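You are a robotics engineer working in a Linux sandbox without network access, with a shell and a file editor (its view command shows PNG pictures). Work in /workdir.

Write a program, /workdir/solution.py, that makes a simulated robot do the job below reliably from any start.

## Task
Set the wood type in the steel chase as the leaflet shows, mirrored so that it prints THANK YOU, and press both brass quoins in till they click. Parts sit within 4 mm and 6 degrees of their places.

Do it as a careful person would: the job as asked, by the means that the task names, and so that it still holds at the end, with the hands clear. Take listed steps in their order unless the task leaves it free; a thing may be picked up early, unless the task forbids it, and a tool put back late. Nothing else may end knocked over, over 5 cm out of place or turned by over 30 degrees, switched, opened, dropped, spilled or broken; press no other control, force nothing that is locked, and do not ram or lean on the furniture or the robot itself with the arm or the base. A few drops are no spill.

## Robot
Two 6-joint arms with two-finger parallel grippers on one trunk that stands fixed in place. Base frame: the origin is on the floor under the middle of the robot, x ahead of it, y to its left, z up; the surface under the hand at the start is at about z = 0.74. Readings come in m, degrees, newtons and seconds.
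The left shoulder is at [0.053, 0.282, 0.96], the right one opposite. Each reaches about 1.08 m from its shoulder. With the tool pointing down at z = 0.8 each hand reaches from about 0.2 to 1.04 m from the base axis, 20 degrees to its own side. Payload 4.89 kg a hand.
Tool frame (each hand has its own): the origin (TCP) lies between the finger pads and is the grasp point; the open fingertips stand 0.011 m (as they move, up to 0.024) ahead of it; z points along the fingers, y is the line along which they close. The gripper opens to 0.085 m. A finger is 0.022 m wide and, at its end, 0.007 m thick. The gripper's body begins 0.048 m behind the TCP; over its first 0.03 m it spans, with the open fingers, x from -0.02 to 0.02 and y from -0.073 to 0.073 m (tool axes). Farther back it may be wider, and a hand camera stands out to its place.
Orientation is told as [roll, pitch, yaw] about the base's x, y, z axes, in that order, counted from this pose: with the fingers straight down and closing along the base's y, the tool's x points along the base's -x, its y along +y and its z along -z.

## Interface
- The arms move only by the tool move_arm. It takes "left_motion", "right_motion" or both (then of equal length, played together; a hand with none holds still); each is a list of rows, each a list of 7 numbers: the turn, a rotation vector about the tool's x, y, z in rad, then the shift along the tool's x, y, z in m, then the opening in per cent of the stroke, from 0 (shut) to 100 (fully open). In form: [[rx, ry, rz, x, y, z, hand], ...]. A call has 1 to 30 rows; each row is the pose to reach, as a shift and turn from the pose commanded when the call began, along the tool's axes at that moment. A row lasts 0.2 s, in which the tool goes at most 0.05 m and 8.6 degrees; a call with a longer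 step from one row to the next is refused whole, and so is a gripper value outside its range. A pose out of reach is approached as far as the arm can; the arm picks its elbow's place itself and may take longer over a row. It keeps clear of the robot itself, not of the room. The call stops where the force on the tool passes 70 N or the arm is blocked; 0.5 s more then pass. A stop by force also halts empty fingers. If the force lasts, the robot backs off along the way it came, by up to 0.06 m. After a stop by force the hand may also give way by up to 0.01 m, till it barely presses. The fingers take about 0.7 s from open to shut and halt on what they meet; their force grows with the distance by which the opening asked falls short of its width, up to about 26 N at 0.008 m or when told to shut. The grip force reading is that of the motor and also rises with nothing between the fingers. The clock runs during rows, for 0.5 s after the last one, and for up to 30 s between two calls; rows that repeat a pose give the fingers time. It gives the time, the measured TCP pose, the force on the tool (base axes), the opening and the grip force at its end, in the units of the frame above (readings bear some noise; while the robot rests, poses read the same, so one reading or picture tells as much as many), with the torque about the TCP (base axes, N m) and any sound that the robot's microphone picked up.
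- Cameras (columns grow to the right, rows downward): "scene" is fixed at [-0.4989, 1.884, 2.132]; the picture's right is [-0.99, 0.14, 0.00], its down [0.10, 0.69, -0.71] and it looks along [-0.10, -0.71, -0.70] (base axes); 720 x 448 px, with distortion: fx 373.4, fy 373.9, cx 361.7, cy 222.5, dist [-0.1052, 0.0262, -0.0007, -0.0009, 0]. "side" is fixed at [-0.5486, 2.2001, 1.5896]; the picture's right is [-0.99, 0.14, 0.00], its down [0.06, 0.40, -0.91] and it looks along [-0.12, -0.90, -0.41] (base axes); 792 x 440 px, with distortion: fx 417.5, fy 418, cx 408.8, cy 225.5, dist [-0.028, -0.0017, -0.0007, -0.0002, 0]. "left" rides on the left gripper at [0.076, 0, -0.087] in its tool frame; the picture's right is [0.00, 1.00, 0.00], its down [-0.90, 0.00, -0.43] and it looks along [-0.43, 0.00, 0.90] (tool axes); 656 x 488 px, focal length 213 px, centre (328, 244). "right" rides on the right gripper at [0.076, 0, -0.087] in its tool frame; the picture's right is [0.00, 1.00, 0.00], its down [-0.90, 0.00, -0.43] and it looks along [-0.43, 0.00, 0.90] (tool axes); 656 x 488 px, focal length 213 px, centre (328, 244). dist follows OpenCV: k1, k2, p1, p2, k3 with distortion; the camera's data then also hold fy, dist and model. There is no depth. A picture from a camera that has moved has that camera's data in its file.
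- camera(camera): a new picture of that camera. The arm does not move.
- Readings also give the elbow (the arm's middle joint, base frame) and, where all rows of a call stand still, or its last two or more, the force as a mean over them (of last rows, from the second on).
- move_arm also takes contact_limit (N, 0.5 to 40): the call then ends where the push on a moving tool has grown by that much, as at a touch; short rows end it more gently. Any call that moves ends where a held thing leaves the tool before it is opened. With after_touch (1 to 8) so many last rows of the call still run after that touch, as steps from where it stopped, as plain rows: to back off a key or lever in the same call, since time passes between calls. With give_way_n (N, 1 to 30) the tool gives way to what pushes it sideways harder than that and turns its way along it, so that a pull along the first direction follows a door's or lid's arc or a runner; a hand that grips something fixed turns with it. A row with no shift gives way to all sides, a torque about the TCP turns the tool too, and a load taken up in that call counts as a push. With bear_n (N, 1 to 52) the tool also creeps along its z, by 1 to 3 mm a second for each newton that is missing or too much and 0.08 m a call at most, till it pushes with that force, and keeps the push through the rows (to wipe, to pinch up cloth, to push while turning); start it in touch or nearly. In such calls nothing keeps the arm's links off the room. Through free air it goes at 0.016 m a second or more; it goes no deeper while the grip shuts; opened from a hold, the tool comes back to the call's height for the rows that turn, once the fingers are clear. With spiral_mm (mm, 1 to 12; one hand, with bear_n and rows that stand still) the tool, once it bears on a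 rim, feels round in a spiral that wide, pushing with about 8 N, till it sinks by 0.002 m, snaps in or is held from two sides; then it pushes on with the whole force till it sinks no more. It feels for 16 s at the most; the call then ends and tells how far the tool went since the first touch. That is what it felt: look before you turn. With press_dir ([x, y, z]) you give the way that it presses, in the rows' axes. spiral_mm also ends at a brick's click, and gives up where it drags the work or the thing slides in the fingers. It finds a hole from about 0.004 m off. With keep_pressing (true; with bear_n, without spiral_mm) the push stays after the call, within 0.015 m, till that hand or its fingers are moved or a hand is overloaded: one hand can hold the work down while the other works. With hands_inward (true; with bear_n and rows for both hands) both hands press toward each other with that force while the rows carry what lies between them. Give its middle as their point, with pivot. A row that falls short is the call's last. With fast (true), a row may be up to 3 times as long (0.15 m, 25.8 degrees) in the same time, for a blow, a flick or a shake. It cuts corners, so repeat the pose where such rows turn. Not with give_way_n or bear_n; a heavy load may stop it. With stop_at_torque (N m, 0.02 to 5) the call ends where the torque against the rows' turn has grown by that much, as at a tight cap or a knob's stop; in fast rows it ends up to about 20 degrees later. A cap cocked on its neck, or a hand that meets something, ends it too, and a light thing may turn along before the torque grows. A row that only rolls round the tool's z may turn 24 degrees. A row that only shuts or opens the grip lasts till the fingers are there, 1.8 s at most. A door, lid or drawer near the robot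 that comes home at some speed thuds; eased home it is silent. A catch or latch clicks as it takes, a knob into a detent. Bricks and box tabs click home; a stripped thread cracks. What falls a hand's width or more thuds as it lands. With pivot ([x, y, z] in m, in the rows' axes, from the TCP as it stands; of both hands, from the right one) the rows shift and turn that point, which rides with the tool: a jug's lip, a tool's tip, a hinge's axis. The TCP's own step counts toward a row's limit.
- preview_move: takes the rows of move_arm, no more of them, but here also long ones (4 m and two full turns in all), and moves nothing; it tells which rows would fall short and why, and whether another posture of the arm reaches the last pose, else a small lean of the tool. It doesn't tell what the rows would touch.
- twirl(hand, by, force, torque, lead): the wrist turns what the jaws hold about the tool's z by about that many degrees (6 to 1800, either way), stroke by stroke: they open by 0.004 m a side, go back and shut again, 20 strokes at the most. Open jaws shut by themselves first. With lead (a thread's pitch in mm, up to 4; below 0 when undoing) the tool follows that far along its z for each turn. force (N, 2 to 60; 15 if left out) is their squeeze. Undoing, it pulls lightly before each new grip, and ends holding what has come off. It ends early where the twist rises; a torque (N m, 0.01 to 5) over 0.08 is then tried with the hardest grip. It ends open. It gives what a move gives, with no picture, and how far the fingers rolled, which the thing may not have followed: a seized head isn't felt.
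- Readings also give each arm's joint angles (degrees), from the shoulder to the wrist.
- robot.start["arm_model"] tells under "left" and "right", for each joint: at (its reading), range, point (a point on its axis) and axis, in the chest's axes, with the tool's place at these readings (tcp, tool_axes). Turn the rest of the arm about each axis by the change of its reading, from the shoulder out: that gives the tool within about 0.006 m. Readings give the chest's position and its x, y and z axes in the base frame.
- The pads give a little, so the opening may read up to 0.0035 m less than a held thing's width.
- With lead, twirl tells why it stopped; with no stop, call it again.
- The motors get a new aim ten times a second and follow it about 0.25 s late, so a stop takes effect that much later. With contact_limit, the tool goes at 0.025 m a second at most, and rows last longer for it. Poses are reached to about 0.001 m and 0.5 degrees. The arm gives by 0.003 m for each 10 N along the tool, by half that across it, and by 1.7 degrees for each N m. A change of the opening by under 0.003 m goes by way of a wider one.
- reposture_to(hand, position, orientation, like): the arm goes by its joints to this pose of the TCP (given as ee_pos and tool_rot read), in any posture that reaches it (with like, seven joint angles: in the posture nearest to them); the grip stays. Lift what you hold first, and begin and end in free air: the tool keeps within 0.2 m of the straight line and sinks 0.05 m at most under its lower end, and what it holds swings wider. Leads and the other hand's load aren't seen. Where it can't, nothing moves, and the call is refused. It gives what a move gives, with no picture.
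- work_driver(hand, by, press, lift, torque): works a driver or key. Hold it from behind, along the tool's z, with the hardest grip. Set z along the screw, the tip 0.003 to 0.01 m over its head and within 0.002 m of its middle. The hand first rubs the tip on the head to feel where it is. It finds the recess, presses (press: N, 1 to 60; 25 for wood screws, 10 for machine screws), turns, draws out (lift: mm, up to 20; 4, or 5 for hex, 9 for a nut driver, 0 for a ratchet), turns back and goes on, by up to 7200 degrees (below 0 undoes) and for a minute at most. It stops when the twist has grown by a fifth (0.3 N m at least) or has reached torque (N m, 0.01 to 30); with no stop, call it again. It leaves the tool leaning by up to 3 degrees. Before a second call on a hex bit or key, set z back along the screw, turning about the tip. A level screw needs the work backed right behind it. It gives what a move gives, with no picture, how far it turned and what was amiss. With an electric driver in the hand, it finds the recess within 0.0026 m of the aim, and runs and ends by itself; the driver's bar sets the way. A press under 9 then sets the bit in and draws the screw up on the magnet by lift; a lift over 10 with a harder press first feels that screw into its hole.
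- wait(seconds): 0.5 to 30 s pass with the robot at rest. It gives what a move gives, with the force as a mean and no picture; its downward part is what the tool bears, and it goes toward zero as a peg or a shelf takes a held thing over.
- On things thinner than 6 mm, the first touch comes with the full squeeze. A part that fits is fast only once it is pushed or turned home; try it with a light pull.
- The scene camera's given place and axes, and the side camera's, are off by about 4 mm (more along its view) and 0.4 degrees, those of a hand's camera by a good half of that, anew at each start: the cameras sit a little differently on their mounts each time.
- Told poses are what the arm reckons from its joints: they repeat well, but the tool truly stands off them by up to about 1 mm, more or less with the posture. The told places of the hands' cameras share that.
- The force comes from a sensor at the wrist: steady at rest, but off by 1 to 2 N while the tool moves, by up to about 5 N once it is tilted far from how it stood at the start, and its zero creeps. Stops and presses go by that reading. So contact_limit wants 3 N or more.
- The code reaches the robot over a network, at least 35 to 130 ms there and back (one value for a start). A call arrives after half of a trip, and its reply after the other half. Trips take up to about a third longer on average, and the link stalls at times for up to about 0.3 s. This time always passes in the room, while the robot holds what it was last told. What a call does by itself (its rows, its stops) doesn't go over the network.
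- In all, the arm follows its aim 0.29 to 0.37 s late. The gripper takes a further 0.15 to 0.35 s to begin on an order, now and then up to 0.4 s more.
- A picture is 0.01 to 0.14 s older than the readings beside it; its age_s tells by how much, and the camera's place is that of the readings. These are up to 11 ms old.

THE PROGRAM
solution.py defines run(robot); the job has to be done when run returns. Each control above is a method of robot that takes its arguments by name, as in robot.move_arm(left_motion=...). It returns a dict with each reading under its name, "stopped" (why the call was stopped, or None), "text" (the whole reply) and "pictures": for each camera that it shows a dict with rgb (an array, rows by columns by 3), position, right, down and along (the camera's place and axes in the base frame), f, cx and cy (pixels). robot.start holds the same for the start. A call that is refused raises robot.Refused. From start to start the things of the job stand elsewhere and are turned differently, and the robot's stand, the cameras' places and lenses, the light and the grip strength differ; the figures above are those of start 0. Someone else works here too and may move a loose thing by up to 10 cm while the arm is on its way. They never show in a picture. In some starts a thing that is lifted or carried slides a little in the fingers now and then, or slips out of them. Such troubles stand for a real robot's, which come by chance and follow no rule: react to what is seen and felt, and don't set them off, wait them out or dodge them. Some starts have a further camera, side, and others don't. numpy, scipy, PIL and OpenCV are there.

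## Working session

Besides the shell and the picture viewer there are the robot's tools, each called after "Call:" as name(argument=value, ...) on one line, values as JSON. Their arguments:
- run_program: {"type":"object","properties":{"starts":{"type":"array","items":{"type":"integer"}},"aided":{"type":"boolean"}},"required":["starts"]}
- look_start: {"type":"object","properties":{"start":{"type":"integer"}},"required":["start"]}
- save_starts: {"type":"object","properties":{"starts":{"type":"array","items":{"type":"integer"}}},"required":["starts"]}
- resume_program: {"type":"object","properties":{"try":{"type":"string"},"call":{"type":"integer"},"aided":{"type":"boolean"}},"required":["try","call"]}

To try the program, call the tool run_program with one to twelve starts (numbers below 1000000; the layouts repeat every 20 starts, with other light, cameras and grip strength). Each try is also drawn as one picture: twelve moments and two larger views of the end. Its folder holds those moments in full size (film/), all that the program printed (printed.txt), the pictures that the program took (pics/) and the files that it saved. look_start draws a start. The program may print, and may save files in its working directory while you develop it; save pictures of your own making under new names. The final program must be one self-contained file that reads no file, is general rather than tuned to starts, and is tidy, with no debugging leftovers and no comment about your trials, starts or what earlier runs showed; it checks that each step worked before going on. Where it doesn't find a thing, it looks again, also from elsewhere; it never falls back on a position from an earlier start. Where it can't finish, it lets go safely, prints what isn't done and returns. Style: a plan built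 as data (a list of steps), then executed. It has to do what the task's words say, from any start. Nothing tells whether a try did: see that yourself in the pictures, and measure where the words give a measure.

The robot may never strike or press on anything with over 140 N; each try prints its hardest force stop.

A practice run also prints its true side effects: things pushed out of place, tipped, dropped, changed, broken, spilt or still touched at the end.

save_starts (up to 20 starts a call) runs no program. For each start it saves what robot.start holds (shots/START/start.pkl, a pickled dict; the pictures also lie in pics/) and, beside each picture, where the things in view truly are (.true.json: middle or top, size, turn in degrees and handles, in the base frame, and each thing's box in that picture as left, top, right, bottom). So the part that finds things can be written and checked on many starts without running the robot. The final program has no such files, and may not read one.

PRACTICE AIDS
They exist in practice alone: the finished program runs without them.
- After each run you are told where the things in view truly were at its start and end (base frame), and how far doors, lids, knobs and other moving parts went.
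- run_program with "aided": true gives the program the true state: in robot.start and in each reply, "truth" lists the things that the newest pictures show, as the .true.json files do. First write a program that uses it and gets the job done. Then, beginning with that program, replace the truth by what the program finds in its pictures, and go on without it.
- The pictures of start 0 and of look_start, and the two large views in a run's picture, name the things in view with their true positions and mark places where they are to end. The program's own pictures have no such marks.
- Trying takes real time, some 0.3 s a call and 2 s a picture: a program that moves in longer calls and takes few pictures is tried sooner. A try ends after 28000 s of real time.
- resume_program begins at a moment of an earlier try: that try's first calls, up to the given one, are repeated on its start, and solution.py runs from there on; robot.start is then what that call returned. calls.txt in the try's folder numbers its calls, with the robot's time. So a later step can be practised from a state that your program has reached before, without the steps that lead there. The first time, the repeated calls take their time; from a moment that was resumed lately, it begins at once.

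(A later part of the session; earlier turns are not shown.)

Call:
run_program(starts=[7,0,1,8])

```text
start 7: the program ran to its end; ended at 703 s after 454 calls; force stops 0; side effects: none; picture: runs/011_start7/film.png
truly, at the start (base frame, m): spacing bar middle [0.697, -0.045, 0.758], turned -87.0 degrees; letter t block middle [0.626, -0.167, 0.761], turned -24.0 degrees; letter h block middle [0.651, -0.225, 0.761], turned 84.0 degrees; letter a block middle [0.632, 0.209, 0.761], turned -177.0 degrees; letter n block middle [0.624, 0.158, 0.761], turned -19.0 degrees; letter k block middle [0.368, 0.0, 0.752], turned -94.0 degrees; flower type block middle [0.352, -0.264, 0.752], turned -126.0 degrees; letter y block middle [0.716, 0.06, 0.761], turned 93.0 degrees; letter o block middle [0.382, -0.068, 0.752], turned 153.0 degrees; letter u block middle [0.414, -0.167, 0.752], turned 99.0 degrees; flower type block middle [0.454, -0.251, 0.761], turned -89.0 degrees; brass quoin middle [0.478, 0.059, 0.759], turned -83.0 degrees; brass quoin middle [0.719, 0.145, 0.759], turned 31.0 degrees; letter l block middle [0.579, 0.175, 0.761], turned -85.0 degrees; letter e block middle [0.659, -0.275, 0.761], turned 86.0 degrees; steel chase middle [0.539, -0.05, 0.756], turned -90.0 degrees
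truly, at the end (base frame, m): spacing bar middle [0.544, -0.052, 0.763], turned 90.0 degrees; letter t block middle [0.57, -0.11, 0.766], turned -90.0 degrees; letter h block middle [0.57, -0.087, 0.766], turned -90.0 degrees; letter a block middle [0.57, -0.061, 0.766], turned -90.0 degrees; letter n block middle [0.57, -0.035, 0.766], turned -91.0 degrees; letter k block middle [0.57, -0.012, 0.766], turned -91.0 degrees; flower type block middle [0.517, -0.111, 0.766], turned -90.0 degrees; letter y block middle [0.517, -0.087, 0.766], turned -90.0 degrees; letter o block middle [0.517, -0.06, 0.766], turned -90.0 degrees; letter u block middle [0.517, -0.033, 0.766], turned -90.0 degrees; flower type block middle [0.517, -0.01, 0.766], turned -93.0 degrees; brass quoin middle [0.57, 0.008, 0.765], turned 89.0 degrees; brass quoin middle [0.72, 0.145, 0.759], turned 31.0 degrees; steel chase middle [0.544, -0.052, 0.756], turned -90.0 degrees; greeting work board middle [0.6, -0.05, 0.755], turned -90.0 degrees; letter l block middle [0.58, 0.175, 0.761], turned -85.0 degrees
4; DBG form Y [-0.5  0.4  0. ] 0.86 0.86; DBG form O [-0.2 -0.1 -0. ] 0.87 0.88; DBG form U [-0.   0.3 -0. ] 0.87 0.89; DBG form flower [-0.4  0.2 -0. ] 0.89 0.9; DBG form quoin [ 0.4  0.2 -0.4] 0.78 0.83; 
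DBG STEP press the far quoin
DBG touch 0.7753 t: 656.2 | heard: snap | stopped in row 7 (left hand): the force on the tool changed by as much as was asked; the commanded pose now lies on the row's line, as far along as the tool got
DBG press 20 0.7752 t: 658.5 [-5.1  3.7 18.3] ['stopped', 'text', 't', 'pictures']
DBG press 35 0.7751 t: 660.9 [-5.9  6.2 33.4] ['stopped', 'text', 't', 'pictures']
DBG press 50 0.7749999999999999 t: 663.2 [-10.4   9.4  51. ] ['stopped', 'text', 't', 'pictures']
Setback at 'press the far quoin': the quoin did not click
DBG STEP press the far quoin
DBG touch 0.7752 t: 669.1 | stopped in row 7 (left hand): the force on the tool changed by as much as was asked; the commanded pose now lies on the row's line, as far along as the tool got
DBG press 20 0.7751 t: 671.5 [-5.4  3.9 20.5] ['stopped', 'text', 't', 'pictures']
DBG press 35 0.7749999999999999 t: 673.8 [-9.4  6.6 36.8] ['stopped', 'text', 't', 'pictures']
DBG press 50 0.7748999999999999 t: 676.1 [-12.3   8.3  49.9] ['stopped', 'text', 't', 'pictures']
Setback at 'press the far quoin': the quoin did not click
DBG STEP press the far quoin
DBG touch 0.7753 t: 682.0 | stopped in row 6 (left hand): the force on the tool changed by as much as was asked; the commanded pose now lies on the row's line, as far along as the tool got
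DBG press 20 0.7752 t: 684.3 [-5.2  4.1 20.8] ['stopped', 'text', 't', 'pictures']
DBG press 35 0.7751 t: 686.6 [-8.6  4.2 36.4] ['stopped', 'text', 't', 'pictures']
DBG press 50 0.7747999999999999 t: 689.0 [-11.1   5.7  49.8] ['stopped', 'text', 't', 'pictures']
Setback at 'press the far quoin': the quoin did not click
DBG STEP press the far quoin
DBG touch 0.7754 t: 695.1 | stopped in row 7 (left hand): the force on the tool changed by as much as was asked; the commanded pose now lies on the row's line, as far along as the tool got
DBG press 20 0.7753 t: 697.4 [-4.5  3.9 18.6] ['stopped', 'text', 't', 'pictures']
DBG press 35 0.7752 t: 699.8 [-8.4  6.2 34.4] ['stopped', 'text', 't', 'pictures']
DBG press 50 0.7751 t: 702.1 [-10.8   5.2  49.6] ['stopped', 'text', 't', 'pictures']
Setback at 'press the far quoin': the quoin did not click
Not done: press the far quoin; put in the near quoin; press the near quoin; check the locked form; take the hands away

start 0: the program ran to its end; ended at 740 s after 499 calls; force stops 2, the hardest at 79 N; side effects: none; picture: runs/011_start0/film.png
truly, at the start (base frame, m): spacing bar middle [0.704, -0.001, 0.758], turned 103.0 degrees; letter t block middle [0.62, -0.225, 0.761], turned -5.0 degrees; letter h block middle [0.434, -0.056, 0.752], turned 8.0 degrees; letter a block middle [0.526, 0.249, 0.761], turned 50.0 degrees; letter n block middle [0.574, -0.183, 0.761], turned -50.0 degrees; letter k block middle [0.41, -0.151, 0.752], turned -115.0 degrees; flower type block middle [0.341, 0.019, 0.752], turned 91.0 degrees; letter y block middle [0.635, 0.068, 0.761], turned 116.0 degrees; letter o block middle [0.673, 0.247, 0.761], turned 122.0 degrees; letter u block middle [0.719, 0.118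, 0.761], turned 124.0 degrees; brass quoin middle [0.54, 0.084, 0.759], turned 92.0 degrees; brass quoin middle [0.565, -0.334, 0.759], turned 76.0 degrees; letter l block middle [0.579, 0.175, 0.761], turned -85.0 degrees; letter e block middle [0.659, -0.275, 0.761], turned 86.0 degrees; greeting leaflet middle [0.879, -0.099, 0.873], turned -88.0 degrees; greeting work board middle [0.599, -0.05, 0.755], turned -90.0 degrees
truly, at the end (base frame, m): spacing bar middle [0.54, -0.05, 0.763], turned -90.0 degrees; letter t block middle [0.566, -0.108, 0.766], turned -90.0 degrees; letter h block middle [0.566, -0.084, 0.766], turned -90.0 degrees; letter a block middle [0.566, -0.059, 0.766], turned -90.0 degrees; letter n block middle [0.566, -0.034, 0.766], turned -90.0 degrees; letter k block middle [0.566, -0.01, 0.766], turned -90.0 degrees; flower type block middle [0.513, -0.007, 0.766], turned 90.0 degrees; letter y block middle [0.513, -0.085, 0.766], turned -90.0 degrees; letter o block middle [0.513, -0.057, 0.766], turned 90.0 degrees; letter u block middle [0.513, -0.031, 0.766], turned -90.0 degrees; flower type block middle [0.513, -0.109, 0.766], turned 90.0 degrees; brass quoin middle [0.54, 0.084, 0.759], turned 92.0 degrees; brass quoin middle [0.565, -0.334, 0.759], turned 76.0 degrees; steel chase middle [0.539, -0.05, 0.756], turned -90.0 degrees; greeting work board middle [0.599, -0.05, 0.755], turned -90.0 degrees; letter l block middle [0.579, 0.175, 0.761], turned -85.0 degrees
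. ] 0.59 0.67; DBG form T [-0.6  0.2  0. ] 0.91 0.92; DBG form H [-0.4  0.1 -0. ] 0.87 0.88; DBG form A [0.4 0.3 0. ] 0.9 0.86; DBG form N [0.9 0.3 0.1] 0.86 0.87; DBG form K [ 0.2  0.4 -0. ] 0.9 0.91; DBG form flower [-0.4  0.2  0. ] 0.93 0.94; DBG form Y [-0.  0. -0.] 0.9 0.92; DBG form O [-0.2  0.5  0. ] 0.91 0.92; DBG form U [-0.8  0.8  0. ] 0.88 0.89; 
DBG STEP set the flower
DBG plan flower [341.7  19.  750. ] yaw  -88.1 tilt   0.0 s 0.83 True left [[-1.0, 0.0, -0.0, -0.003], [0.0, 1.0, -0.0, 0.0], [0.0, 0.0, -1.0, 0.027], [0.0, 0.0, 0.0, 1.0]] 0.042000000816582325 None
DBG pick flower [341.   19.1 750. ] yaw  -88.6 tilt   0.0 s 0.94 True [-0.7  0.1 -0. ]
DBG closed 0.03 0.03000000081658233 [-0.3 -0.8 -0.1] [ 0.3  0.6 -0.7]
DBG held 0.03 0.74 [-0.46  0.3   0.01] [ 0.   -0.01 -0.01]
DBG held 0.03 0.77 [-1.08  0.28  0.85] [ 0.    2.57 -0.01]
DBG chase chase  [540.5 -50.  764.5] yaw  -89.7 tilt   0.0 s 0.84 False
DBG lowered [-45.  -26.1   5.3] -4.7 -4.5 None [-3.   0.5  0.1]
DBG slid [-41.8 -26.1   5.5] -0.041999999999999996 [-2.9  1.5 -0.4]
DBG chase chase  [539.9 -50.  764.5] yaw  -89.8 tilt   0.0 s 0.85 False
DBG form bar [0.7 0.3 0. ] 0.59 0.85; DBG form T [-0.6  0.4 -0. ] 0.85 0.92; DBG form H [-0.   0.2  0. ] 0.81 0.94; DBG form A [ 0.1  0.2 -0. ] 0.79 0.78; DBG form N [0.9 0.2 0. ] 0.8 0.86; DBG form K [0.4 0.2 0. ] 0.79 0.8; DBG form flower [-0.1 -0.  -0. ] 0.9 0.92; DBG form Y [-0.  -0.2 -0. ] 0.86 0.87; DBG form O [-0.1  0.3 -0.1] 0.88 0.89; DBG form U [-0.2  0.3 -0. ] 0.92 0.93; DBG form flower [-0.6 -0.3 -0.1] 0.89 0.88; 
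DBG STEP lay the spacing bar
DBG found unread [540.4  12.6 760.3] yaw    0.6 tilt   0.0 s 0.67 False
DBG found unread [540.1 -14.3 763.4] yaw    0.2 tilt  22.5 s 0.48 False
DBG found quoin  [540.6  84.2 759.4] yaw   93.1 tilt   0.0 s 0.74 False
solution.py:349: RuntimeWarning: invalid value encountered in sqrt
  return np.sqrt(57.5 ** 2 - (opening / MM / 2 - 5.7) ** 2) * MM - 33 * MM
Setback at 'lay the spacing bar': the fingers find no room at the bar
DBG STEP lay the spacing bar
Setback at 'lay the spacing bar': the fingers find no room at the bar
DBG STEP lay the spacing bar
Setback at 'lay the spacing bar': the fingers find no room at the bar
DBG STEP lay the spacing bar
Setback at 'lay the spacing bar': the fingers find no room at the bar
Not done: lay the spacing bar; proofread the type; put in the far quoin; press the far quoin; put in the near quoin; press the near quoin; check the locked form; take the hands away

start 1: the program ran to its end; ended at 840 s after 518 calls; force stops 0; side effects: none; picture: runs/011_start1/film.png
truly, at the start (base frame, m): spacing bar middle [0.703, -0.055, 0.758], turned -100.0 degrees; letter t block middle [0.479, -0.196, 0.761], turned 139.0 degrees; letter h block middle [0.487, -0.315, 0.756], turned 52.0 degrees; letter a block middle [0.489, 0.151, 0.761], turned -133.0 degrees; letter n block middle [0.542, 0.15, 0.761], turned 15.0 degrees; letter k block middle [0.635, -0.06, 0.761], turned 148.0 degrees; flower type block middle [0.432, -0.126, 0.756], turned -112.0 degrees; letter y block middle [0.426, 0.179, 0.752], turned -88.0 degrees; letter o block middle [0.605, 0.297, 0.761], turned 132.0 degrees; letter u block middle [0.351, 0.006, 0.752], turned 175.0 degrees; flower type block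 middle [0.414, -0.076, 0.75], turned 27.0 degrees; brass quoin middle [0.554, -0.118, 0.759], turned -113.0 degrees; brass quoin middle [0.619, -0.332, 0.748], turned 66.0 degrees; letter e block middle [0.659, -0.225, 0.761], turned 86.0 degrees; letter l block middle [0.579, 0.225, 0.761], turned -85.0 degrees; steel chase middle [0.539, 0.0, 0.756], turned -90.0 degrees
truly, at the end (base frame, m): spacing bar middle [0.537, 0.0, 0.763], turned 90.0 degrees; letter t block middle [0.564, -0.057, 0.766], turned -90.0 degrees; letter h block middle [0.564, -0.034, 0.766], turned -90.0 degrees; letter a block middle [0.564, -0.008, 0.766], turned -90.0 degrees; letter n block middle [0.564, 0.017, 0.766], turned -90.0 degrees; letter k block middle [0.564, 0.041, 0.766], turned -90.0 degrees; flower type block middle [0.511, -0.058, 0.766], turned -90.0 degrees; letter y block middle [0.511, -0.035, 0.766], turned -90.0 degrees; letter o block middle [0.511, -0.007, 0.766], turned 91.0 degrees; letter u block middle [0.511, 0.02, 0.766], turned -90.0 degrees; flower type block middle [0.511, 0.044, 0.766], turned -90.0 degrees; brass quoin middle [0.563, 0.062, 0.766], turned 90.0 degrees; brass quoin middle [0.619, -0.332, 0.748], turned 66.0 degrees; letter l block middle [0.579, 0.225, 0.761], turned -85.0 degrees; letter e block middle [0.659, -0.225, 0.761], turned 86.0 degrees; steel chase middle [0.537, 0.001, 0.756], turned -90.0 degrees
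4 -0.1 -0. ] 0.79 0.79; DBG form U [-0.2  0.7 -0. ] 0.83 0.82; DBG form flower [-1.7  0.5  0.1] 0.84 0.83; 
DBG STEP put in the far quoin
DBG found quoin  [ 553.8 -118.7  759.4] yaw   67.1 tilt   0.0 s 0.73 False
DBG plan quoin  [ 553.8 -118.7  759.4] yaw   67.1 tilt   0.0 s 0.73 True right [[-1.0, 0.0, -0.0, -0.006], [0.0, 1.0, -0.0, 0.0], [0.0, 0.0, -1.0, 0.028], [0.0, 0.0, 0.0, 1.0]] 0.04199997906659757 None
DBG pick quoin  [ 553.5 -118.9  759.5] yaw   67.7 tilt   0.0 s 0.89 True [-0.3 -0.2  0.1]
DBG closed 0.03 0.029999979066597567 [ 0.1 -0.3  0.5] [ 1.2 -0.3  1.4]
DBG held 0.03 0.69 [-1.34 -0.81  0.  ] [-0.  0. -0.]
DBG held 0.03 0.69 [-3.11 -0.82  2.37] [-0.   -0.43 -0.01]
DBG chase chase  [536.9   0.7 764. ] yaw  -89.9 tilt   0.0 s 0.80 False
DBG lowered [-60.5  25.3   4.4] -6.1 -6.0 None [ 1.  -0.1  0.6]
DBG slid [-60.5  26.4   4.2] -0.060700000000000004 [ 0.7 -0.2  0.4]
DBG chase chase  [536.8   0.2 764. ] yaw  -89.8 tilt   0.0 s 0.85 False
DBG form bar [0.5 0.1 0. ] 0.65 0.86; DBG form T [-0.3 -0.5  0. ] 0.87 0.89; DBG form H [-0.  -0.5  0. ] 0.88 0.9; DBG form A [-0.2 -0.3 -0. ] 0.89 0.83; DBG form N [ 0.1 -0.3  0. ] 0.84 0.86; DBG form K [ 0.   0.2 -0.1] 0.9 0.91; DBG form flower [-0.3  0.  -0. ] 0.83 0.93; DBG form Y [-0.   0.1 -0. ] 0.78 0.92; DBG form O [-0.4 -0.1 -0. ] 0.84 0.91; DBG form U [-0.3  0.3 -0. ] 0.79 0.94; DBG form flower [-1.4  0.3 -0. ] 0.84 0.87; DBG form quoin [ 0.3 -0.9 -0.6] 0.79 0.81; 
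DBG STEP lay the spacing bar
DBG found quoin  [ 618.5 -333.   747.9] yaw   69.3 tilt  90.0 s 0.75 False
DBG found U      [512.5  18.3 765.1] yaw  -90.9 tilt  13.1 s 0.67 False
DBG found E      [ 658.7 -226.1  759. ] yaw   85.7 tilt   0.0 s 0.84 True
DBG found L      [578.5 224.5 759. ] yaw  -85.5 tilt   0.0 s 0.79 True
DBG found quoin  [ 618.6 -333.3  747.9] yaw   93.8 tilt  90.0 s 0.73 False
solution.py:349: RuntimeWarning: invalid value encountered in sqrt
  return np.sqrt(57.5 ** 2 - (opening / MM / 2 - 5.7) ** 2) * MM - 33 * MM
Setback at 'lay the spacing bar': the fingers find no room at the bar
DBG STEP lay the spacing bar
Setback at 'lay the spacing bar': the fingers find no room at the bar
DBG STEP lay the spacing bar
Setback at 'lay the spacing bar': the fingers find no room at the bar
DBG STEP lay the spacing bar
Setback at 'lay the spacing bar': the fingers find no room at the bar
Not done: lay the spacing bar; set the U; press the far quoin; put in the near quoin; press the near quoin; check the locked form; take the hands away

start 8: the program ran to its end; ended at 215 s after 127 calls; force stops 1, the hardest at 70 N; side effects: none; picture: runs/011_start8/film.png
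truly, at the start (base frame, m): spacing bar middle [0.697, 0.005, 0.758], turned -87.0 degrees; letter t block middle [0.591, -0.327, 0.751], turned -35.0 degrees; letter h block middle [0.653, -0.135, 0.761], turned 176.0 degrees; letter a block middle [0.549, -0.123, 0.761], turned 30.0 degrees; letter n block middle [0.367, -0.015, 0.752], turned -49.0 degrees; letter k block middle [0.514, 0.371, 0.752], turned -6.0 degrees; flower type block middle [0.463, -0.281, 0.761], turned 37.0 degrees; letter y block middle [0.63, 0.368, 0.752], turned -118.0 degrees; letter o block middle [0.636, 0.26, 0.761], turned -56.0 degrees; letter u block middle [0.717, 0.145, 0.761], turned -148.0 degrees; flower type block middle [0.438, -0.177, 0.757], turned -123.0 degrees; brass quoin middle [0.41, 0.053, 0.75], turned -1.0 degrees; brass quoin middle [0.699, -0.105, 0.759], turned 108.0 degrees; letter e block middle [0.659, -0.225, 0.761], turned 86.0 degrees; letter l block middle [0.579, 0.225, 0.761], turned -85.0 degrees; steel chase middle [0.539, 0.0, 0.756], turned -90.0 degrees
truly, at the end (base frame, m): spacing bar middle [0.697, 0.005, 0.758], turned -87.0 degrees; letter t block middle [0.591, -0.327, 0.751], turned -35.0 degrees; letter h block middle [0.653, -0.135, 0.761], turned 176.0 degrees; letter a block middle [0.549, -0.123, 0.761], turned 30.0 degrees; letter n block middle [0.367, -0.015, 0.752], turned -49.0 degrees; letter k block middle [0.514, 0.371, 0.752], turned -6.0 degrees; flower type block middle [0.463, -0.281, 0.761], turned 37.0 degrees; letter y block middle [0.63, 0.368, 0.752], turned -118.0 degrees; letter o block middle [0.636, 0.26, 0.761], turned -56.0 degrees; letter u block middle [0.717, 0.145, 0.761], turned -148.0 degrees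; flower type block middle [0.438, -0.177, 0.757], turned -123.0 degrees; brass quoin middle [0.41, 0.053, 0.75], turned -1.0 degrees; brass quoin middle [0.699, -0.105, 0.759], turned 108.0 degrees; greeting leaflet middle [0.903, -0.032, 0.873], turned -90.0 degrees; letter e block middle [0.659, -0.225, 0.761], turned 86.0 degrees; greeting work board middle [0.599, 0.0, 0.755], turned -90.0 degrees
DBG STEP find the chase
DBG floor left 0.0002167807552994061 t: 37.7
Setback at 'find the chase': the right hand was stopped on its way: stopped in row 15 (right hand): the force on the tool passed its limit at 70 N (the readings are from after the stop); the commanded pose is now the measured one
DBG STEP find the chase
DBG floor left 0.0 t: 97.7 | stops so far: 1, the hardest at 70 N
Setback at 'find the chase': the pictures of the chase do not agree
DBG STEP find the chase
DBG floor left 9.999999999998899e-05 t: 149.9 | stops so far: 1, the hardest at 70 N
Setback at 'find the chase': the pictures of the chase do not agree
DBG STEP find the chase
DBG floor left 0.000200000000000089 t: 201.6 | stops so far: 1, the hardest at 70 N
Setback at 'find the chase': the pictures of the chase do not agree
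Not done: find the chase; find the parts; lay the spacing bar; set the T; set the H; set the A; set the N; set the K; set the flower; set the Y; set the O; set the U; set the flower; proofread the type; put in the far quoin; press the far quoin; put in the near quoin; press the near quoin; check the locked form; take the hands away
```

```bash
cd /workdir && wc -l src/*.py && cat src/10_geometry.py src/20_shapes.py src/30_arm.py
```

```text
  138 src/10_geometry.py
  183 src/20_shapes.py
  195 src/30_arm.py
  285 src/40_view.py
  185 src/50_find.py
   82 src/60_grips.py
  235 src/70_bench.py
  287 src/80_job.py
   49 src/90_plan.py
 1639 total
"""Sets THANK YOU in wood type, mirrored, in the steel chase and locks it with both quoins.

All seeing is done with the hand cameras. They are calibrated on the chase, and every
part is then found by fitting its 3-D model to the pictures. PLAN, at the end of the
file, lists the leaflet's steps; run() works through it.

Poses are 4 x 4 matrices in the base frame; lengths are in metres unless marked MM.
"""
import itertools
from collections import Counter, namedtuple
from contextlib import suppress
from functools import cached_property, lru_cache

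import cv2
import numpy as np
from scipy.optimize import least_squares
from scipy.spatial.transform import Rotation

MM = 1e-3
DEG = np.pi / 180
X, Y, Z = np.eye(3)


class Setback(Exception):
    """Something did not go as planned; the step is worth another try."""


# ---------------------------------------------------------------- geometry

def norm(v, order=2):
    return float(np.linalg.norm(v, order))


def unit(v):
    return v / np.maximum(np.linalg.norm(v, axis=-1, keepdims=True), 1e-12)


def turn(vector):
    """Rotation matrix of a rotation vector."""
    return cv2.Rodrigues(np.asarray(vector, float))[0]


def turn_vector(matrix):
    return Rotation.from_matrix(matrix[:3, :3]).as_rotvec()


def turn_onto(a, b):
    """Rotation vector of the shortest turn that takes direction a onto direction b."""
    axis = np.cross(a, b)
    return unit(axis) * np.arctan2(norm(axis), a @ b)


def pose(place=(0, 0, 0), axes=np.eye(3)):
    matrix = np.eye(4)
    matrix[:3, :3], matrix[:3, 3] = axes, place
    return matrix


def inverse(matrix):
    return pose(-matrix[:3, :3].T @ matrix[:3, 3], matrix[:3, :3].T)


def apply(matrix, points):
    return np.asarray(points) @ matrix[:3, :3].T + matrix[:3, 3]


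def shifted(matrix, shift):
    return pose(matrix[:3, 3] + shift, matrix[:3, :3])


def heading(matrix):
    return np.arctan2(matrix[1, 0], matrix[0, 0])


def angle_between(a, b):
    return norm(turn_vector(a[:3, :3] @ b[:3, :3].T))


CORNERS = np.array(list(itertools.product((-1, 1), repeat=3)), float)
CUBE_TURNS = list(Rotation.create_group("O").as_matrix().round())
HALF_TURNS = [np.eye(3), np.diag([-1.0, -1.0, 1.0])]


def box(xs, ys, zs):
    """A box as (pose, half size) from its limits in mm."""
    low, high = np.sort(np.array([xs, ys, zs], float) * MM).T
    return pose((low + high) / 2), (high - low) / 2


def placed(matrix, boxes):
    return [(matrix @ frame, half) for frame, half in boxes]


class Solids:
    """A set of boxes, for tests of clearance and of sight."""

    def __init__(self, boxes):
        self.centres = np.array([frame[:3, 3] for frame, _ in boxes]).reshape(-1, 3)
        self.axes = np.array([frame[:3, :3] for frame, _ in boxes]).reshape(-1, 3, 3)
        self.halves = np.array([half for _, half in boxes]).reshape(-1, 1, 3)

    def local(self, points):
        return (points[None] - self.centres[:, None]) @ self.axes

    def distance(self, points):
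        """Signed distance of each point from the nearest box."""
        beyond = np.abs(self.local(points)) - self.halves
        outside = np.linalg.norm(np.maximum(beyond, 0), axis=2)
        return (outside + np.minimum(beyond.max(2), 0)).min(0, initial=1.0)

    def hide(self, points, eye):
        """Whether a box stands between the eye and each point."""
        start = self.local(points + 2 * MM * unit(eye - points))
        ray = self.local(eye[None]) - start
        ray[np.abs(ray) < 1e-9] = 1e-9
        a, b = (-self.halves - start) / ray, (self.halves - start) / ray
        enter, leave = np.minimum(a, b).max(2), np.maximum(a, b).min(2)
        return ((enter < leave) & (leave > 0) & (enter < 1)).any(0)


def boxes_near(boxes, point, radius):
    return [(frame, half) for frame, half in boxes
            if norm(np.maximum(np.abs((point - frame[:3, 3]) @ frame[:3, :3]) - half, 0)) < radius]


def level_grid(centre, size, cell, z):
    """Points of a level raster round a centre: rows along x, columns along y."""
    xs, ys = (c + np.arange(-s / 2, s / 2 + cell / 2, cell) for c, s in zip(centre, size))
    return np.stack(np.broadcast_arrays(xs[:, None], ys[None], z), axis=-1)


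def sample(image, pixels):
    pixels = pixels.astype(np.float32)
    return cv2.remap(image, pixels[..., 0], pixels[..., 1], cv2.INTER_LINEAR, borderMode=cv2.BORDER_REPLICATE)


def disc(diameter):
    return cv2.getStructuringElement(cv2.MORPH_ELLIPSE, (int(diameter) | 1,) * 2)


# ---------------------------------------------------------------- the things of the job

BODY_EDGE, FACE_EDGE, GLYPH_EDGE = range(3)
Edges = namedtuple("Edges", "points tangents normals spans kinds")


def edge_points(a, b, spacing, normals, spans, kind):
    """Points along an edge, with the normals of its two faces and the way across each."""
    count = max(1, round(norm(b - a) / spacing) - 1)
    return [(a + (b - a) * k / (count + 1), unit(b - a), normals, spans, kind) for k in range(1, count + 1)]


def rim_points(loop, z, depth, spacing, kind=BODY_EDGE):
    """The upper edge of a wall round a loop (mm) that has the material on its left."""
    corners = np.c_[loop, np.full(len(loop), z)] * MM
    rows = []
    for a, b in zip(corners, np.roll(corners, -1, axis=0)):
        out = np.cross(unit(b - a), Z)
        rows += edge_points(a, b, spacing, (Z, out), (-8 * MM * out, -depth * MM * Z), kind)
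    return rows


def rectangle(half_x, half_y):
    return np.array([(half_x, -half_y), (half_x, half_y), (-half_x, half_y), (-half_x, -half_y)])


def stack_points(rings, spacing, top_kind):
    """The edges of a convex solid made of level rectangles (z, half x, half y in mm), foot first."""
    levels = [np.c_[rectangle(hx, hy), np.full(4, z)] * MM for z, hx, hy in rings]
    faces = [levels[-1], levels[0][::-1]]
    faces += [np.array([low[i - 1], low[i], high[i], high[i - 1]])
              for low, high in zip(levels, levels[1:]) for i in range(4)]
    sides = {}
    for face in faces:
        normal = unit(np.cross(face[1] - face[0], face[2] - face[1]))
        for i in range(4):
            a, b = face[i - 1], face[i]
            across = (face[i - 2] + face[i - 3] - a - b) / 2
            sides.setdefault(tuple(sorted((tuple(a), tuple(b)))), []).append((normal, across))
    rows = []
    for (a, b), ((n0, s0), (n1, s1)) in sides.items():
        if n0 @ n1 < 0.99 and norm(np.subtract(a, b)) > 3 * MM:
            kind = top_kind if n0[2] > 0.99 else BODY_EDGE
            rows += edge_points(np.array(a), np.array(b), spacing, (n0, n1), (s0, s1), kind)
    return rows


class Shape:
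    """A thing's model: x runs along the line of type, y to the letters' heads, z up."""

    def __init__(self, name, rows, boxes, size=None, glyph=(), either_way=False):
        self.name, self.boxes, self.glyph, self.either_way = name, boxes, glyph, either_way
        self.edges = Edges(*(np.array(column) for column in zip(*rows)))
        self.half = None if size is None else np.array(size) * MM / 2

    @cached_property
    def ink(self):
        """The glyph as a raster of 0.25 mm cells round the block's middle: rows along y, columns along x."""
        raster = np.zeros((201, 201), np.uint8)
        cv2.fillPoly(raster, [np.round(4 * loop + 100).astype(np.int32) for loop in self.glyph], 1)
        return cv2.GaussianBlur(raster.astype(np.float32), (0, 0), 2)

    def inked(self, points):
        return sample(self.ink, points[..., :2] / MM * 4 + 100)

    @cached_property
    def face(self):
        """A 1 mm grid of points on the shank's top."""
        return level_grid((0, 0), 2 * self.half[:2] - 1.5 * MM, MM, self.half[2])


def plain_shape(name, size, spacing=3 * MM, rings=None):
    hx, hy, hz = np.array(size) / 2
    rows = stack_points(rings or [(-hz, hx, hy), (hz, hx, hy)], spacing, BODY_EDGE)
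    return Shape(name, rows, [box((-hx, hx), (-hy, hy), (-hz, hz))], size, either_way=True)


TYPE_BODY, TYPE_SHANK, RELIEF = 30.0, 20.0, 3.0


def type_shape(name, width, outlines, either_way=False):
    """A block of type; outlines give its raised glyph, as seen from above, in 0.1 mm."""
    hx, hy, hz = width / 2, TYPE_BODY / 2, TYPE_SHANK / 2
    glyph = [np.array(loop.split(), float).reshape(-1, 2) / 10 for loop in outlines.split(";")]
    rows = stack_points([(-hz, hx, hy), (hz, hx, hy)], 3 * MM, FACE_EDGE)
    for loop in glyph:
        rows += rim_points(loop, hz + RELIEF, RELIEF, 3 * MM, GLYPH_EDGE)
    boxes = [box((-hx, hx), (-hy, hy), (-hz, hz + RELIEF))]
    return Shape(name, rows, boxes, (width, TYPE_BODY, TYPE_SHANK), glyph, either_way)


TYPE = {shape.name: shape for shape in (
    type_shape("T", 22.1, "-93 128 -93 87 -24 87 -24 -128 24 -128 24 87 93 87 93 128"),
    type_shape("H", 25.3, "-107 128 -107 -128 -55 -128 -55 -21 55 -21 55 -128 107 -128 107 128 55 128 55 27"
                          " -55 27 -55 128"),
    type_shape("A", 26.1, "26 128 -26 128 -113 -128 -64 -128 -42 -68 42 -68 64 -128 113 -128; 0 70 27 -22 -27 -22"),
    type_shape("N", 24.0, "-101 128 -101 -128 -46 -128 56 46 56 -128 101 -128 101 128 46 128 -56 -46 -56 128", True),
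    type_shape("K", 22.7, "97 128 55 128 55 18 -42 128 -88 128 -5 15 -96 -128 -47 -128 27 -13 55 -35 55 -128"
                          " 97 -128"),
    type_shape("Y", 26.7, "114 128 63 128 0 28 -63 128 -114 128 -25 -22 -25 -128 25 -128 25 -22"),
    type_shape("O", 27.6, "122 0 114 54 91 96 52 123 0 131 -52 123 -91 96 -114 54 -122 0 -114 -54 -91 -96 -52 -123"
                          " 0 -131 52 -123 91 -96 114 -54; 71 0 62 -50 35 -81 0 -89 -35 -81 -62 -50 -71 0 -62 50"
                          " -35 81 0 89 35 81 62 50", True),
    type_shape("U", 24.8, "-108 128 -108 -45 -95 -88 -60 -121 0 -132 60 -121 95 -88 108 -45 108 128 56 128 56 -45"
                          " 38 -78 0 -88 -38 -78 -56 -45 -56 128"),
    type_shape("flower", 20.7, "92 0 80 22 50 35 57 78 46 101 24 98 0 70 -24 98 -46 101 -57 78 -50 35 -80 22 -92 0"
                               " -80 -22 -50 -35 -57 -78 -46 -101 -24 -98 0 -70 24 -98 46 -101 57 -78 50 -35 80 -22", True),
    type_shape("E", 21.4, "88 128 -84 128 -84 85 41 85 41 22 -72 22 -72 -21 41 -21 41 -85 -88 -85 -88 -128 88 -128"),
    type_shape("L", 19.4, "80 128 34 128 34 -83 -80 -83 -80 -128 80 -128"))}
BLANK = plain_shape("unread block", (24, 24, 24))
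BAR = plain_shape("bar", (154, 22, 18), 5 * MM)
QUOIN = plain_shape("quoin", (16, 30, 21), rings=[(-10.5, 5.2, 14), (-4.2, 7.9, 14.9), (10.3, 7.9, 14.9)])

CHASE_HEIGHT, POCKET_DEPTH, BOARD_HEIGHT = 15 * MM, 10 * MM, 9 * MM
POCKET_X, POCKET_Y, NOTCH_X, NOTCH_Y = 69.4, 42.1, 77.5, 11.5
CHASE_MARK = 48.6 * MM * Y
TABLE_Z = 0.74
BOARD_Z = TABLE_Z + BOARD_HEIGHT
CHASE_Z = BOARD_Z + CHASE_HEIGHT
FLOOR_Z = CHASE_Z - POCKET_DEPTH


def chase_shape():
    """The chase, with its origin in the middle of its top. Its bevelled edges show a little lower."""
    quarter = np.array([(POCKET_X, POCKET_Y), (POCKET_X, NOTCH_Y), (NOTCH_X, NOTCH_Y)])
    half = np.vstack([quarter, quarter[::-1] * (1, -1)])
    rows = rim_points(rectangle(86.6, 57.5), -1, 14, 6 * MM) + rim_points(np.vstack([half, -half]), -1.2, 9, 5 * MM)
    boxes = [box((-87, 87), (-58, 58), (-15, -10))]
    for s in (-1, 1):
        boxes += [box((-87, 87), (s * POCKET_Y, s * 58), (-10, 0)), box((s * NOTCH_X, s * 87), (-58, 58), (-10, 0))]
        boxes += [box((s * POCKET_X, s * 87), (t * NOTCH_Y, t * 58), (-10, 0)) for t in (-1, 1)]
    return Shape("chase", rows, boxes)


def board_shape():
    """The work board, with its origin in the middle of its top and its rail toward y."""
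    rows = rim_points(rectangle(300, 150), 0, 9, 12 * MM)
    rows = [row for row in rows if row[0][1] < 138 * MM]
    return Shape("board", rows, [box((-300, 300), (-150, 150), (-9, 0)), box((-300, 300), (142, 150), (0, 22))])


CHASE, BOARD = chase_shape(), board_shape()
LEAFLET = placed(pose((0, 180 * MM, -BOARD_HEIGHT), turn(54 * DEG * X)), [box((-260, 260), (0, 340), (-60, 0))])[0]
TABLE = box((-900, 900), (-500, 500), (-60, -9))
SIDE_WALL = box((640, 900), (-900, 900), (0, 1500))


class Thing:
    """A shape at a pose. An unread block has a size of its own."""

    def __init__(self, shape, frame, stretch=(1, 1, 1), score=0.0, sure=False):
        self.shape, self.frame, self.stretch = shape, frame, np.array(stretch, float)
        self.score, self.sure = score, sure

    @property
    def place(self):
        return self.frame[:3, 3]

    @property
    def half(self):
        return self.shape.half * self.stretch

    @property
    def boxes(self):
        return [(self.frame @ frame, half * self.stretch) for frame, half in self.shape.boxes]

    @property
    def corners(self):
        frame, half = self.boxes[0]
        return apply(frame, CORNERS * half)

    def at(self, frame):
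        return Thing(self.shape, frame, self.stretch, self.score, self.sure)

    def turned(self, axes):
        """The thing turned about its middle, in its own axes."""
        return self.at(self.frame @ pose(axes=axes))


def boxes_of(things):
    return [part for thing in things for part in thing.boxes]


# ---------------------------------------------------------------- arms

TOOL_DOWN = np.diag([-1.0, 1.0, -1.0])
CAMERA_IN_TOOL = pose([0.076, 0, -0.087], np.column_stack(
    [Y, unit(np.array([-0.902, 0, -0.431])), unit(np.array([-0.431, 0, 0.902]))]))
FULL_OPENING = 85 * MM
FINGER_HALF_WIDTH = 11 * MM
ROW_SHIFT, ROW_TURN = 40 * MM, 7.5 * DEG
AIM_SHIFT, AIM_TURN = MM, 0.5 * DEG


def tool_axes(yaw=0.0, pitch=0.0):
    """Fingers down, pitched about their closing line, then turned about the vertical."""
    return turn(yaw * Z) @ turn(pitch * Y) @ TOOL_DOWN


def aimed_at(point, distance, yaw=0.0, pitch=0.0, row=145):
    """The tool pose at which the camera shows the point in this row of its middle column."""
    axes = tool_axes(yaw, pitch)
    ray = axes @ CAMERA_IN_TOOL[:3, :3] @ unit(np.array([0, (row - 244) / 213, 1]))
    return pose(point - distance * ray - axes @ CAMERA_IN_TOOL[:3, 3], axes)


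def fingertip(opening):
    """How far the fingertips stand ahead of the TCP; they swing on a 57.5 mm link."""
    return np.sqrt(57.5 ** 2 - (opening / MM / 2 - 5.7) ** 2) * MM - 33 * MM


def finger_boxes(opening, inner=None):
    """Both fingers in the tool frame; with inner, the room that they sweep in shutting to it."""
    inner = opening if inner is None else inner
    near, far, tip = inner / 2 / MM, opening / 2 / MM, fingertip(inner) / MM
    return [part for s in (-1, 1) for part in (
        box((-11, 11), (s * near, s * (far + 7.5)), (tip - 20, tip)),
        box((-14, 14), (s * near, s * (far + 16)), (tip - 40, tip - 19)),
        box((-20, 20), (s * max(near - 8, 0), s * (far + 31)), (-62, tip - 39)))]


PALM = box((-20, 20), (-73, 73), (-78, -48))
HAND_BACK = [box((-38, 38), (-38, 38), (-200, -78)), box((56, 100), (-20, 20), (-112, -70)),
             box((-62, -38), (-25, 25), (-120, -72))]


def skin(boxes, spacing):
    """Points all over the surfaces of boxes."""
    clouds = []
    for frame, half in boxes:
        ticks = [np.linspace(-1, 1, int(2 * h / spacing) + 2) for h in half]
        grid = np.stack(np.meshgrid(*ticks), axis=-1).reshape(-1, 3)
        clouds.append(apply(frame, grid[np.abs(grid).max(1) == 1] * half))
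    return np.vstack(clouds)


@lru_cache(maxsize=None)
def hand_skin(opening_mm, inner_mm):
    """Points on the hand, in the tool frame, while it shuts from one opening to the other."""
    fingers = finger_boxes(opening_mm * MM, inner_mm * MM)
    return np.vstack([skin(fingers[::3], 4 * MM), skin(fingers[1::3], 8 * MM),
                      skin(fingers[2::3] + [PALM], 15 * MM), skin(HAND_BACK, 25 * MM)])


def backed_off(tool, distance):
    return tool @ pose(-distance * Z)


class Arm:
    """One arm: its readings, its kinematic model, its moves and its camera.

    mount, grey and lift are what calibration adds: the camera's offset from its told place,
    its colour cast, and the correction of the told height.
    """

    def __init__(self, robot, side):
        self.robot, self.side = robot, side
        self.sign = 1 if side == "left" else -1
        model = robot.start["arm_model"][side]
        chest = pose(robot.start["chest position"], np.array(robot.start["chest axes"]).T)
        self.real = [i for i, axis in enumerate(model["axis"]) if norm(axis) > 0.5]
        self.rest = np.radians(model["at"])[self.real]
        self.limits = np.radians(model["range"])[self.real]
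        self.joint_points = apply(chest, np.array(model["point"])[self.real])
        self.joint_axes = unit(np.array(model["axis"])[self.real] @ chest[:3, :3].T)
        self.rest_tool = chest @ pose(model["tcp"], np.array(model["tool_axes"]).T)
        self.mount = np.eye(4)
        self.grey = np.zeros(2)
        self.lift = 0.0
        self.asked_opening = FULL_OPENING
        self.read(robot.start)

    def read(self, reply):
        angles = Rotation.from_euler("xyz", reply[self.side + "_tool_rot"], degrees=True)
        self.tool = pose(reply[self.side + "_ee_pos"] + self.lift * Z, angles.as_matrix() @ TOOL_DOWN)
        self.joints = np.radians(reply[self.side + "_joint angles"])[self.real]
        self.force = np.array(reply[self.side + "_contact_force"])
        self.opening = reply[self.side + "_gripper_width"]
        self.stopped = reply["stopped"]
        self.text = " | ".join(l for l in reply["text"].split("\n") if not l.startswith(("left", "right", "chest")))
        self.keys = [k for k in reply if not k.startswith(("left", "right", "chest"))]

    # -- kinematics

    def forward(self, joints):
        """Tool pose, joint points and joint axes at these joint angles."""
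        chain, points, axes = np.eye(4), [], []
        for point, axis, angle in zip(self.joint_points, self.joint_axes, joints - self.rest):
            points.append(apply(chain, point))
            axes.append(chain[:3, :3] @ axis)
            rotation = turn(axis * angle)
            chain = chain @ pose(point - rotation @ point, rotation)
        return chain @ self.rest_tool, np.array(points), np.array(axes)

    @staticmethod
    def lean_and_yaw(tool):
        lean = turn_onto(-Z, tool[:3, 2])
        return lean, heading(turn(-lean) @ tool[:3, :3] @ TOOL_DOWN)

    def solve(self, target):
        """Joint angles for a tool pose in the arm's usual posture, or None."""
        joints = self.rest.copy()
        yaw = self.lean_and_yaw(target)[1] - self.lean_and_yaw(self.rest_tool)[1]
        joints[-1] += yaw * self.joint_axes[-1][2]
        for _ in range(30):
            tool, points, axes = self.forward(joints)
            error = np.r_[target[:3, 3] - tool[:3, 3], turn_vector(target @ inverse(tool))]
            if norm(error) < 1e-3:
                joints[-1] = (joints[-1] + np.pi) % (2 * np.pi) - np.pi
                inside = (joints > self.limits[:, 0] + 7 * DEG) & (joints < self.limits[:, 1] - 7 * DEG)
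                bent = joints[2] > 20 * DEG and np.sin(joints[4]) > 0.35
                return joints if inside.all() and bent else None
            jacobian = np.hstack([np.cross(axes, tool[:3, 3] - points), axes]).T
            step = np.linalg.solve(jacobian.T @ jacobian + 1e-4 * np.eye(6), jacobian.T @ error)
            joints += step * min(1, 0.5 / norm(step))
        return None

    def unwound_yaw(self, tool, joints):
        """The tool's yaw, counted on past half a turn as the wrist is wound."""
        yaw = self.lean_and_yaw(tool)[1]
        rough = joints[0] * self.joint_axes[0][2] + joints[-1] * self.joint_axes[-1][2]
        return yaw + 2 * np.pi * np.round((rough - yaw) / (2 * np.pi))

    # -- moves

    def play(self, poses, opening=None, **options):
        """Moves through tool poses, one to a row."""
        if opening is not None:
            self.asked_opening = min(opening, FULL_OPENING)
        back = inverse(self.tool)
        grip = 100 * self.asked_opening / FULL_OPENING
        rows = [[*turn_vector(back @ p), *(back @ p)[:3, 3], grip] for p in poses]
        self.read(self.robot.move_arm(**{self.side + "_motion": np.array(rows).tolist()}, **options))
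        return not self.stopped

    def line(self, target, step=ROW_SHIFT, opening=None, **options):
        """A straight move with a small turn at most, in the motors' whole steps. False if it was stopped."""
        shift = np.round((target[:3, 3] - self.tool[:3, 3]) / AIM_SHIFT) * AIM_SHIFT
        rotation = np.round(turn_vector(target @ inverse(self.tool)) / AIM_TURN) * AIM_TURN
        count = int(min(28, max(norm(shift) / step, norm(rotation) / ROW_TURN)) + 1)
        poses = [pose(self.tool[:3, 3] + k * shift, turn(k * rotation) @ self.tool[:3, :3])
                 for k in np.arange(1, count + 1) / count]
        return self.play(poses, opening, **options)

    def settle(self, target):
        """Goes to a nearby pose as exactly as the arm can."""
        for _ in range(3):
            error = target[:3, 3] - self.tool[:3, 3], turn_vector(target @ inverse(self.tool))
            if np.abs(error[0]).max() < 0.6 * AIM_SHIFT and np.abs(error[1]).max() < 0.7 * AIM_TURN:
                break
            self.line(target)

    def way_to(self, target, joints, height):
        """The poses of three legs: up to a height, across within the wrist's stops, and down to the target."""
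        ends = [np.r_[tool[:3, 3], self.lean_and_yaw(tool)[0], self.unwound_yaw(tool, angles)]
                for tool, angles in ((self.tool, self.joints), (target, joints))]
        stations = np.array(ends)[[0, 0, 1, 1]]
        stations[1:3, 2] = np.maximum(stations[1:3, 2], height)
        legs = []
        for start, end in zip(stations, stations[1:]):
            change = end - start
            count = np.ceil(max(norm(change[:3]) / ROW_SHIFT, (norm(change[3:6]) + abs(change[6])) / ROW_TURN))
            steps = [start + change * k / count for k in np.arange(count) + 1]
            legs.append([pose(step[:3], turn(step[3:6]) @ tool_axes(step[6])) for step in steps])
        return legs

    def follow(self, way, opening=None):
        """Plays a way of any length. False if it was stopped."""
        return all(self.play(way[k:k + 20], opening) for k in range(0, len(way), 20))

    def set_opening(self, opening):
        self.play([self.tool] * 3, opening)

    def look(self):
        reply = self.robot.camera(camera=self.side)
        return View(reply["pictures"][self.side], self)
```

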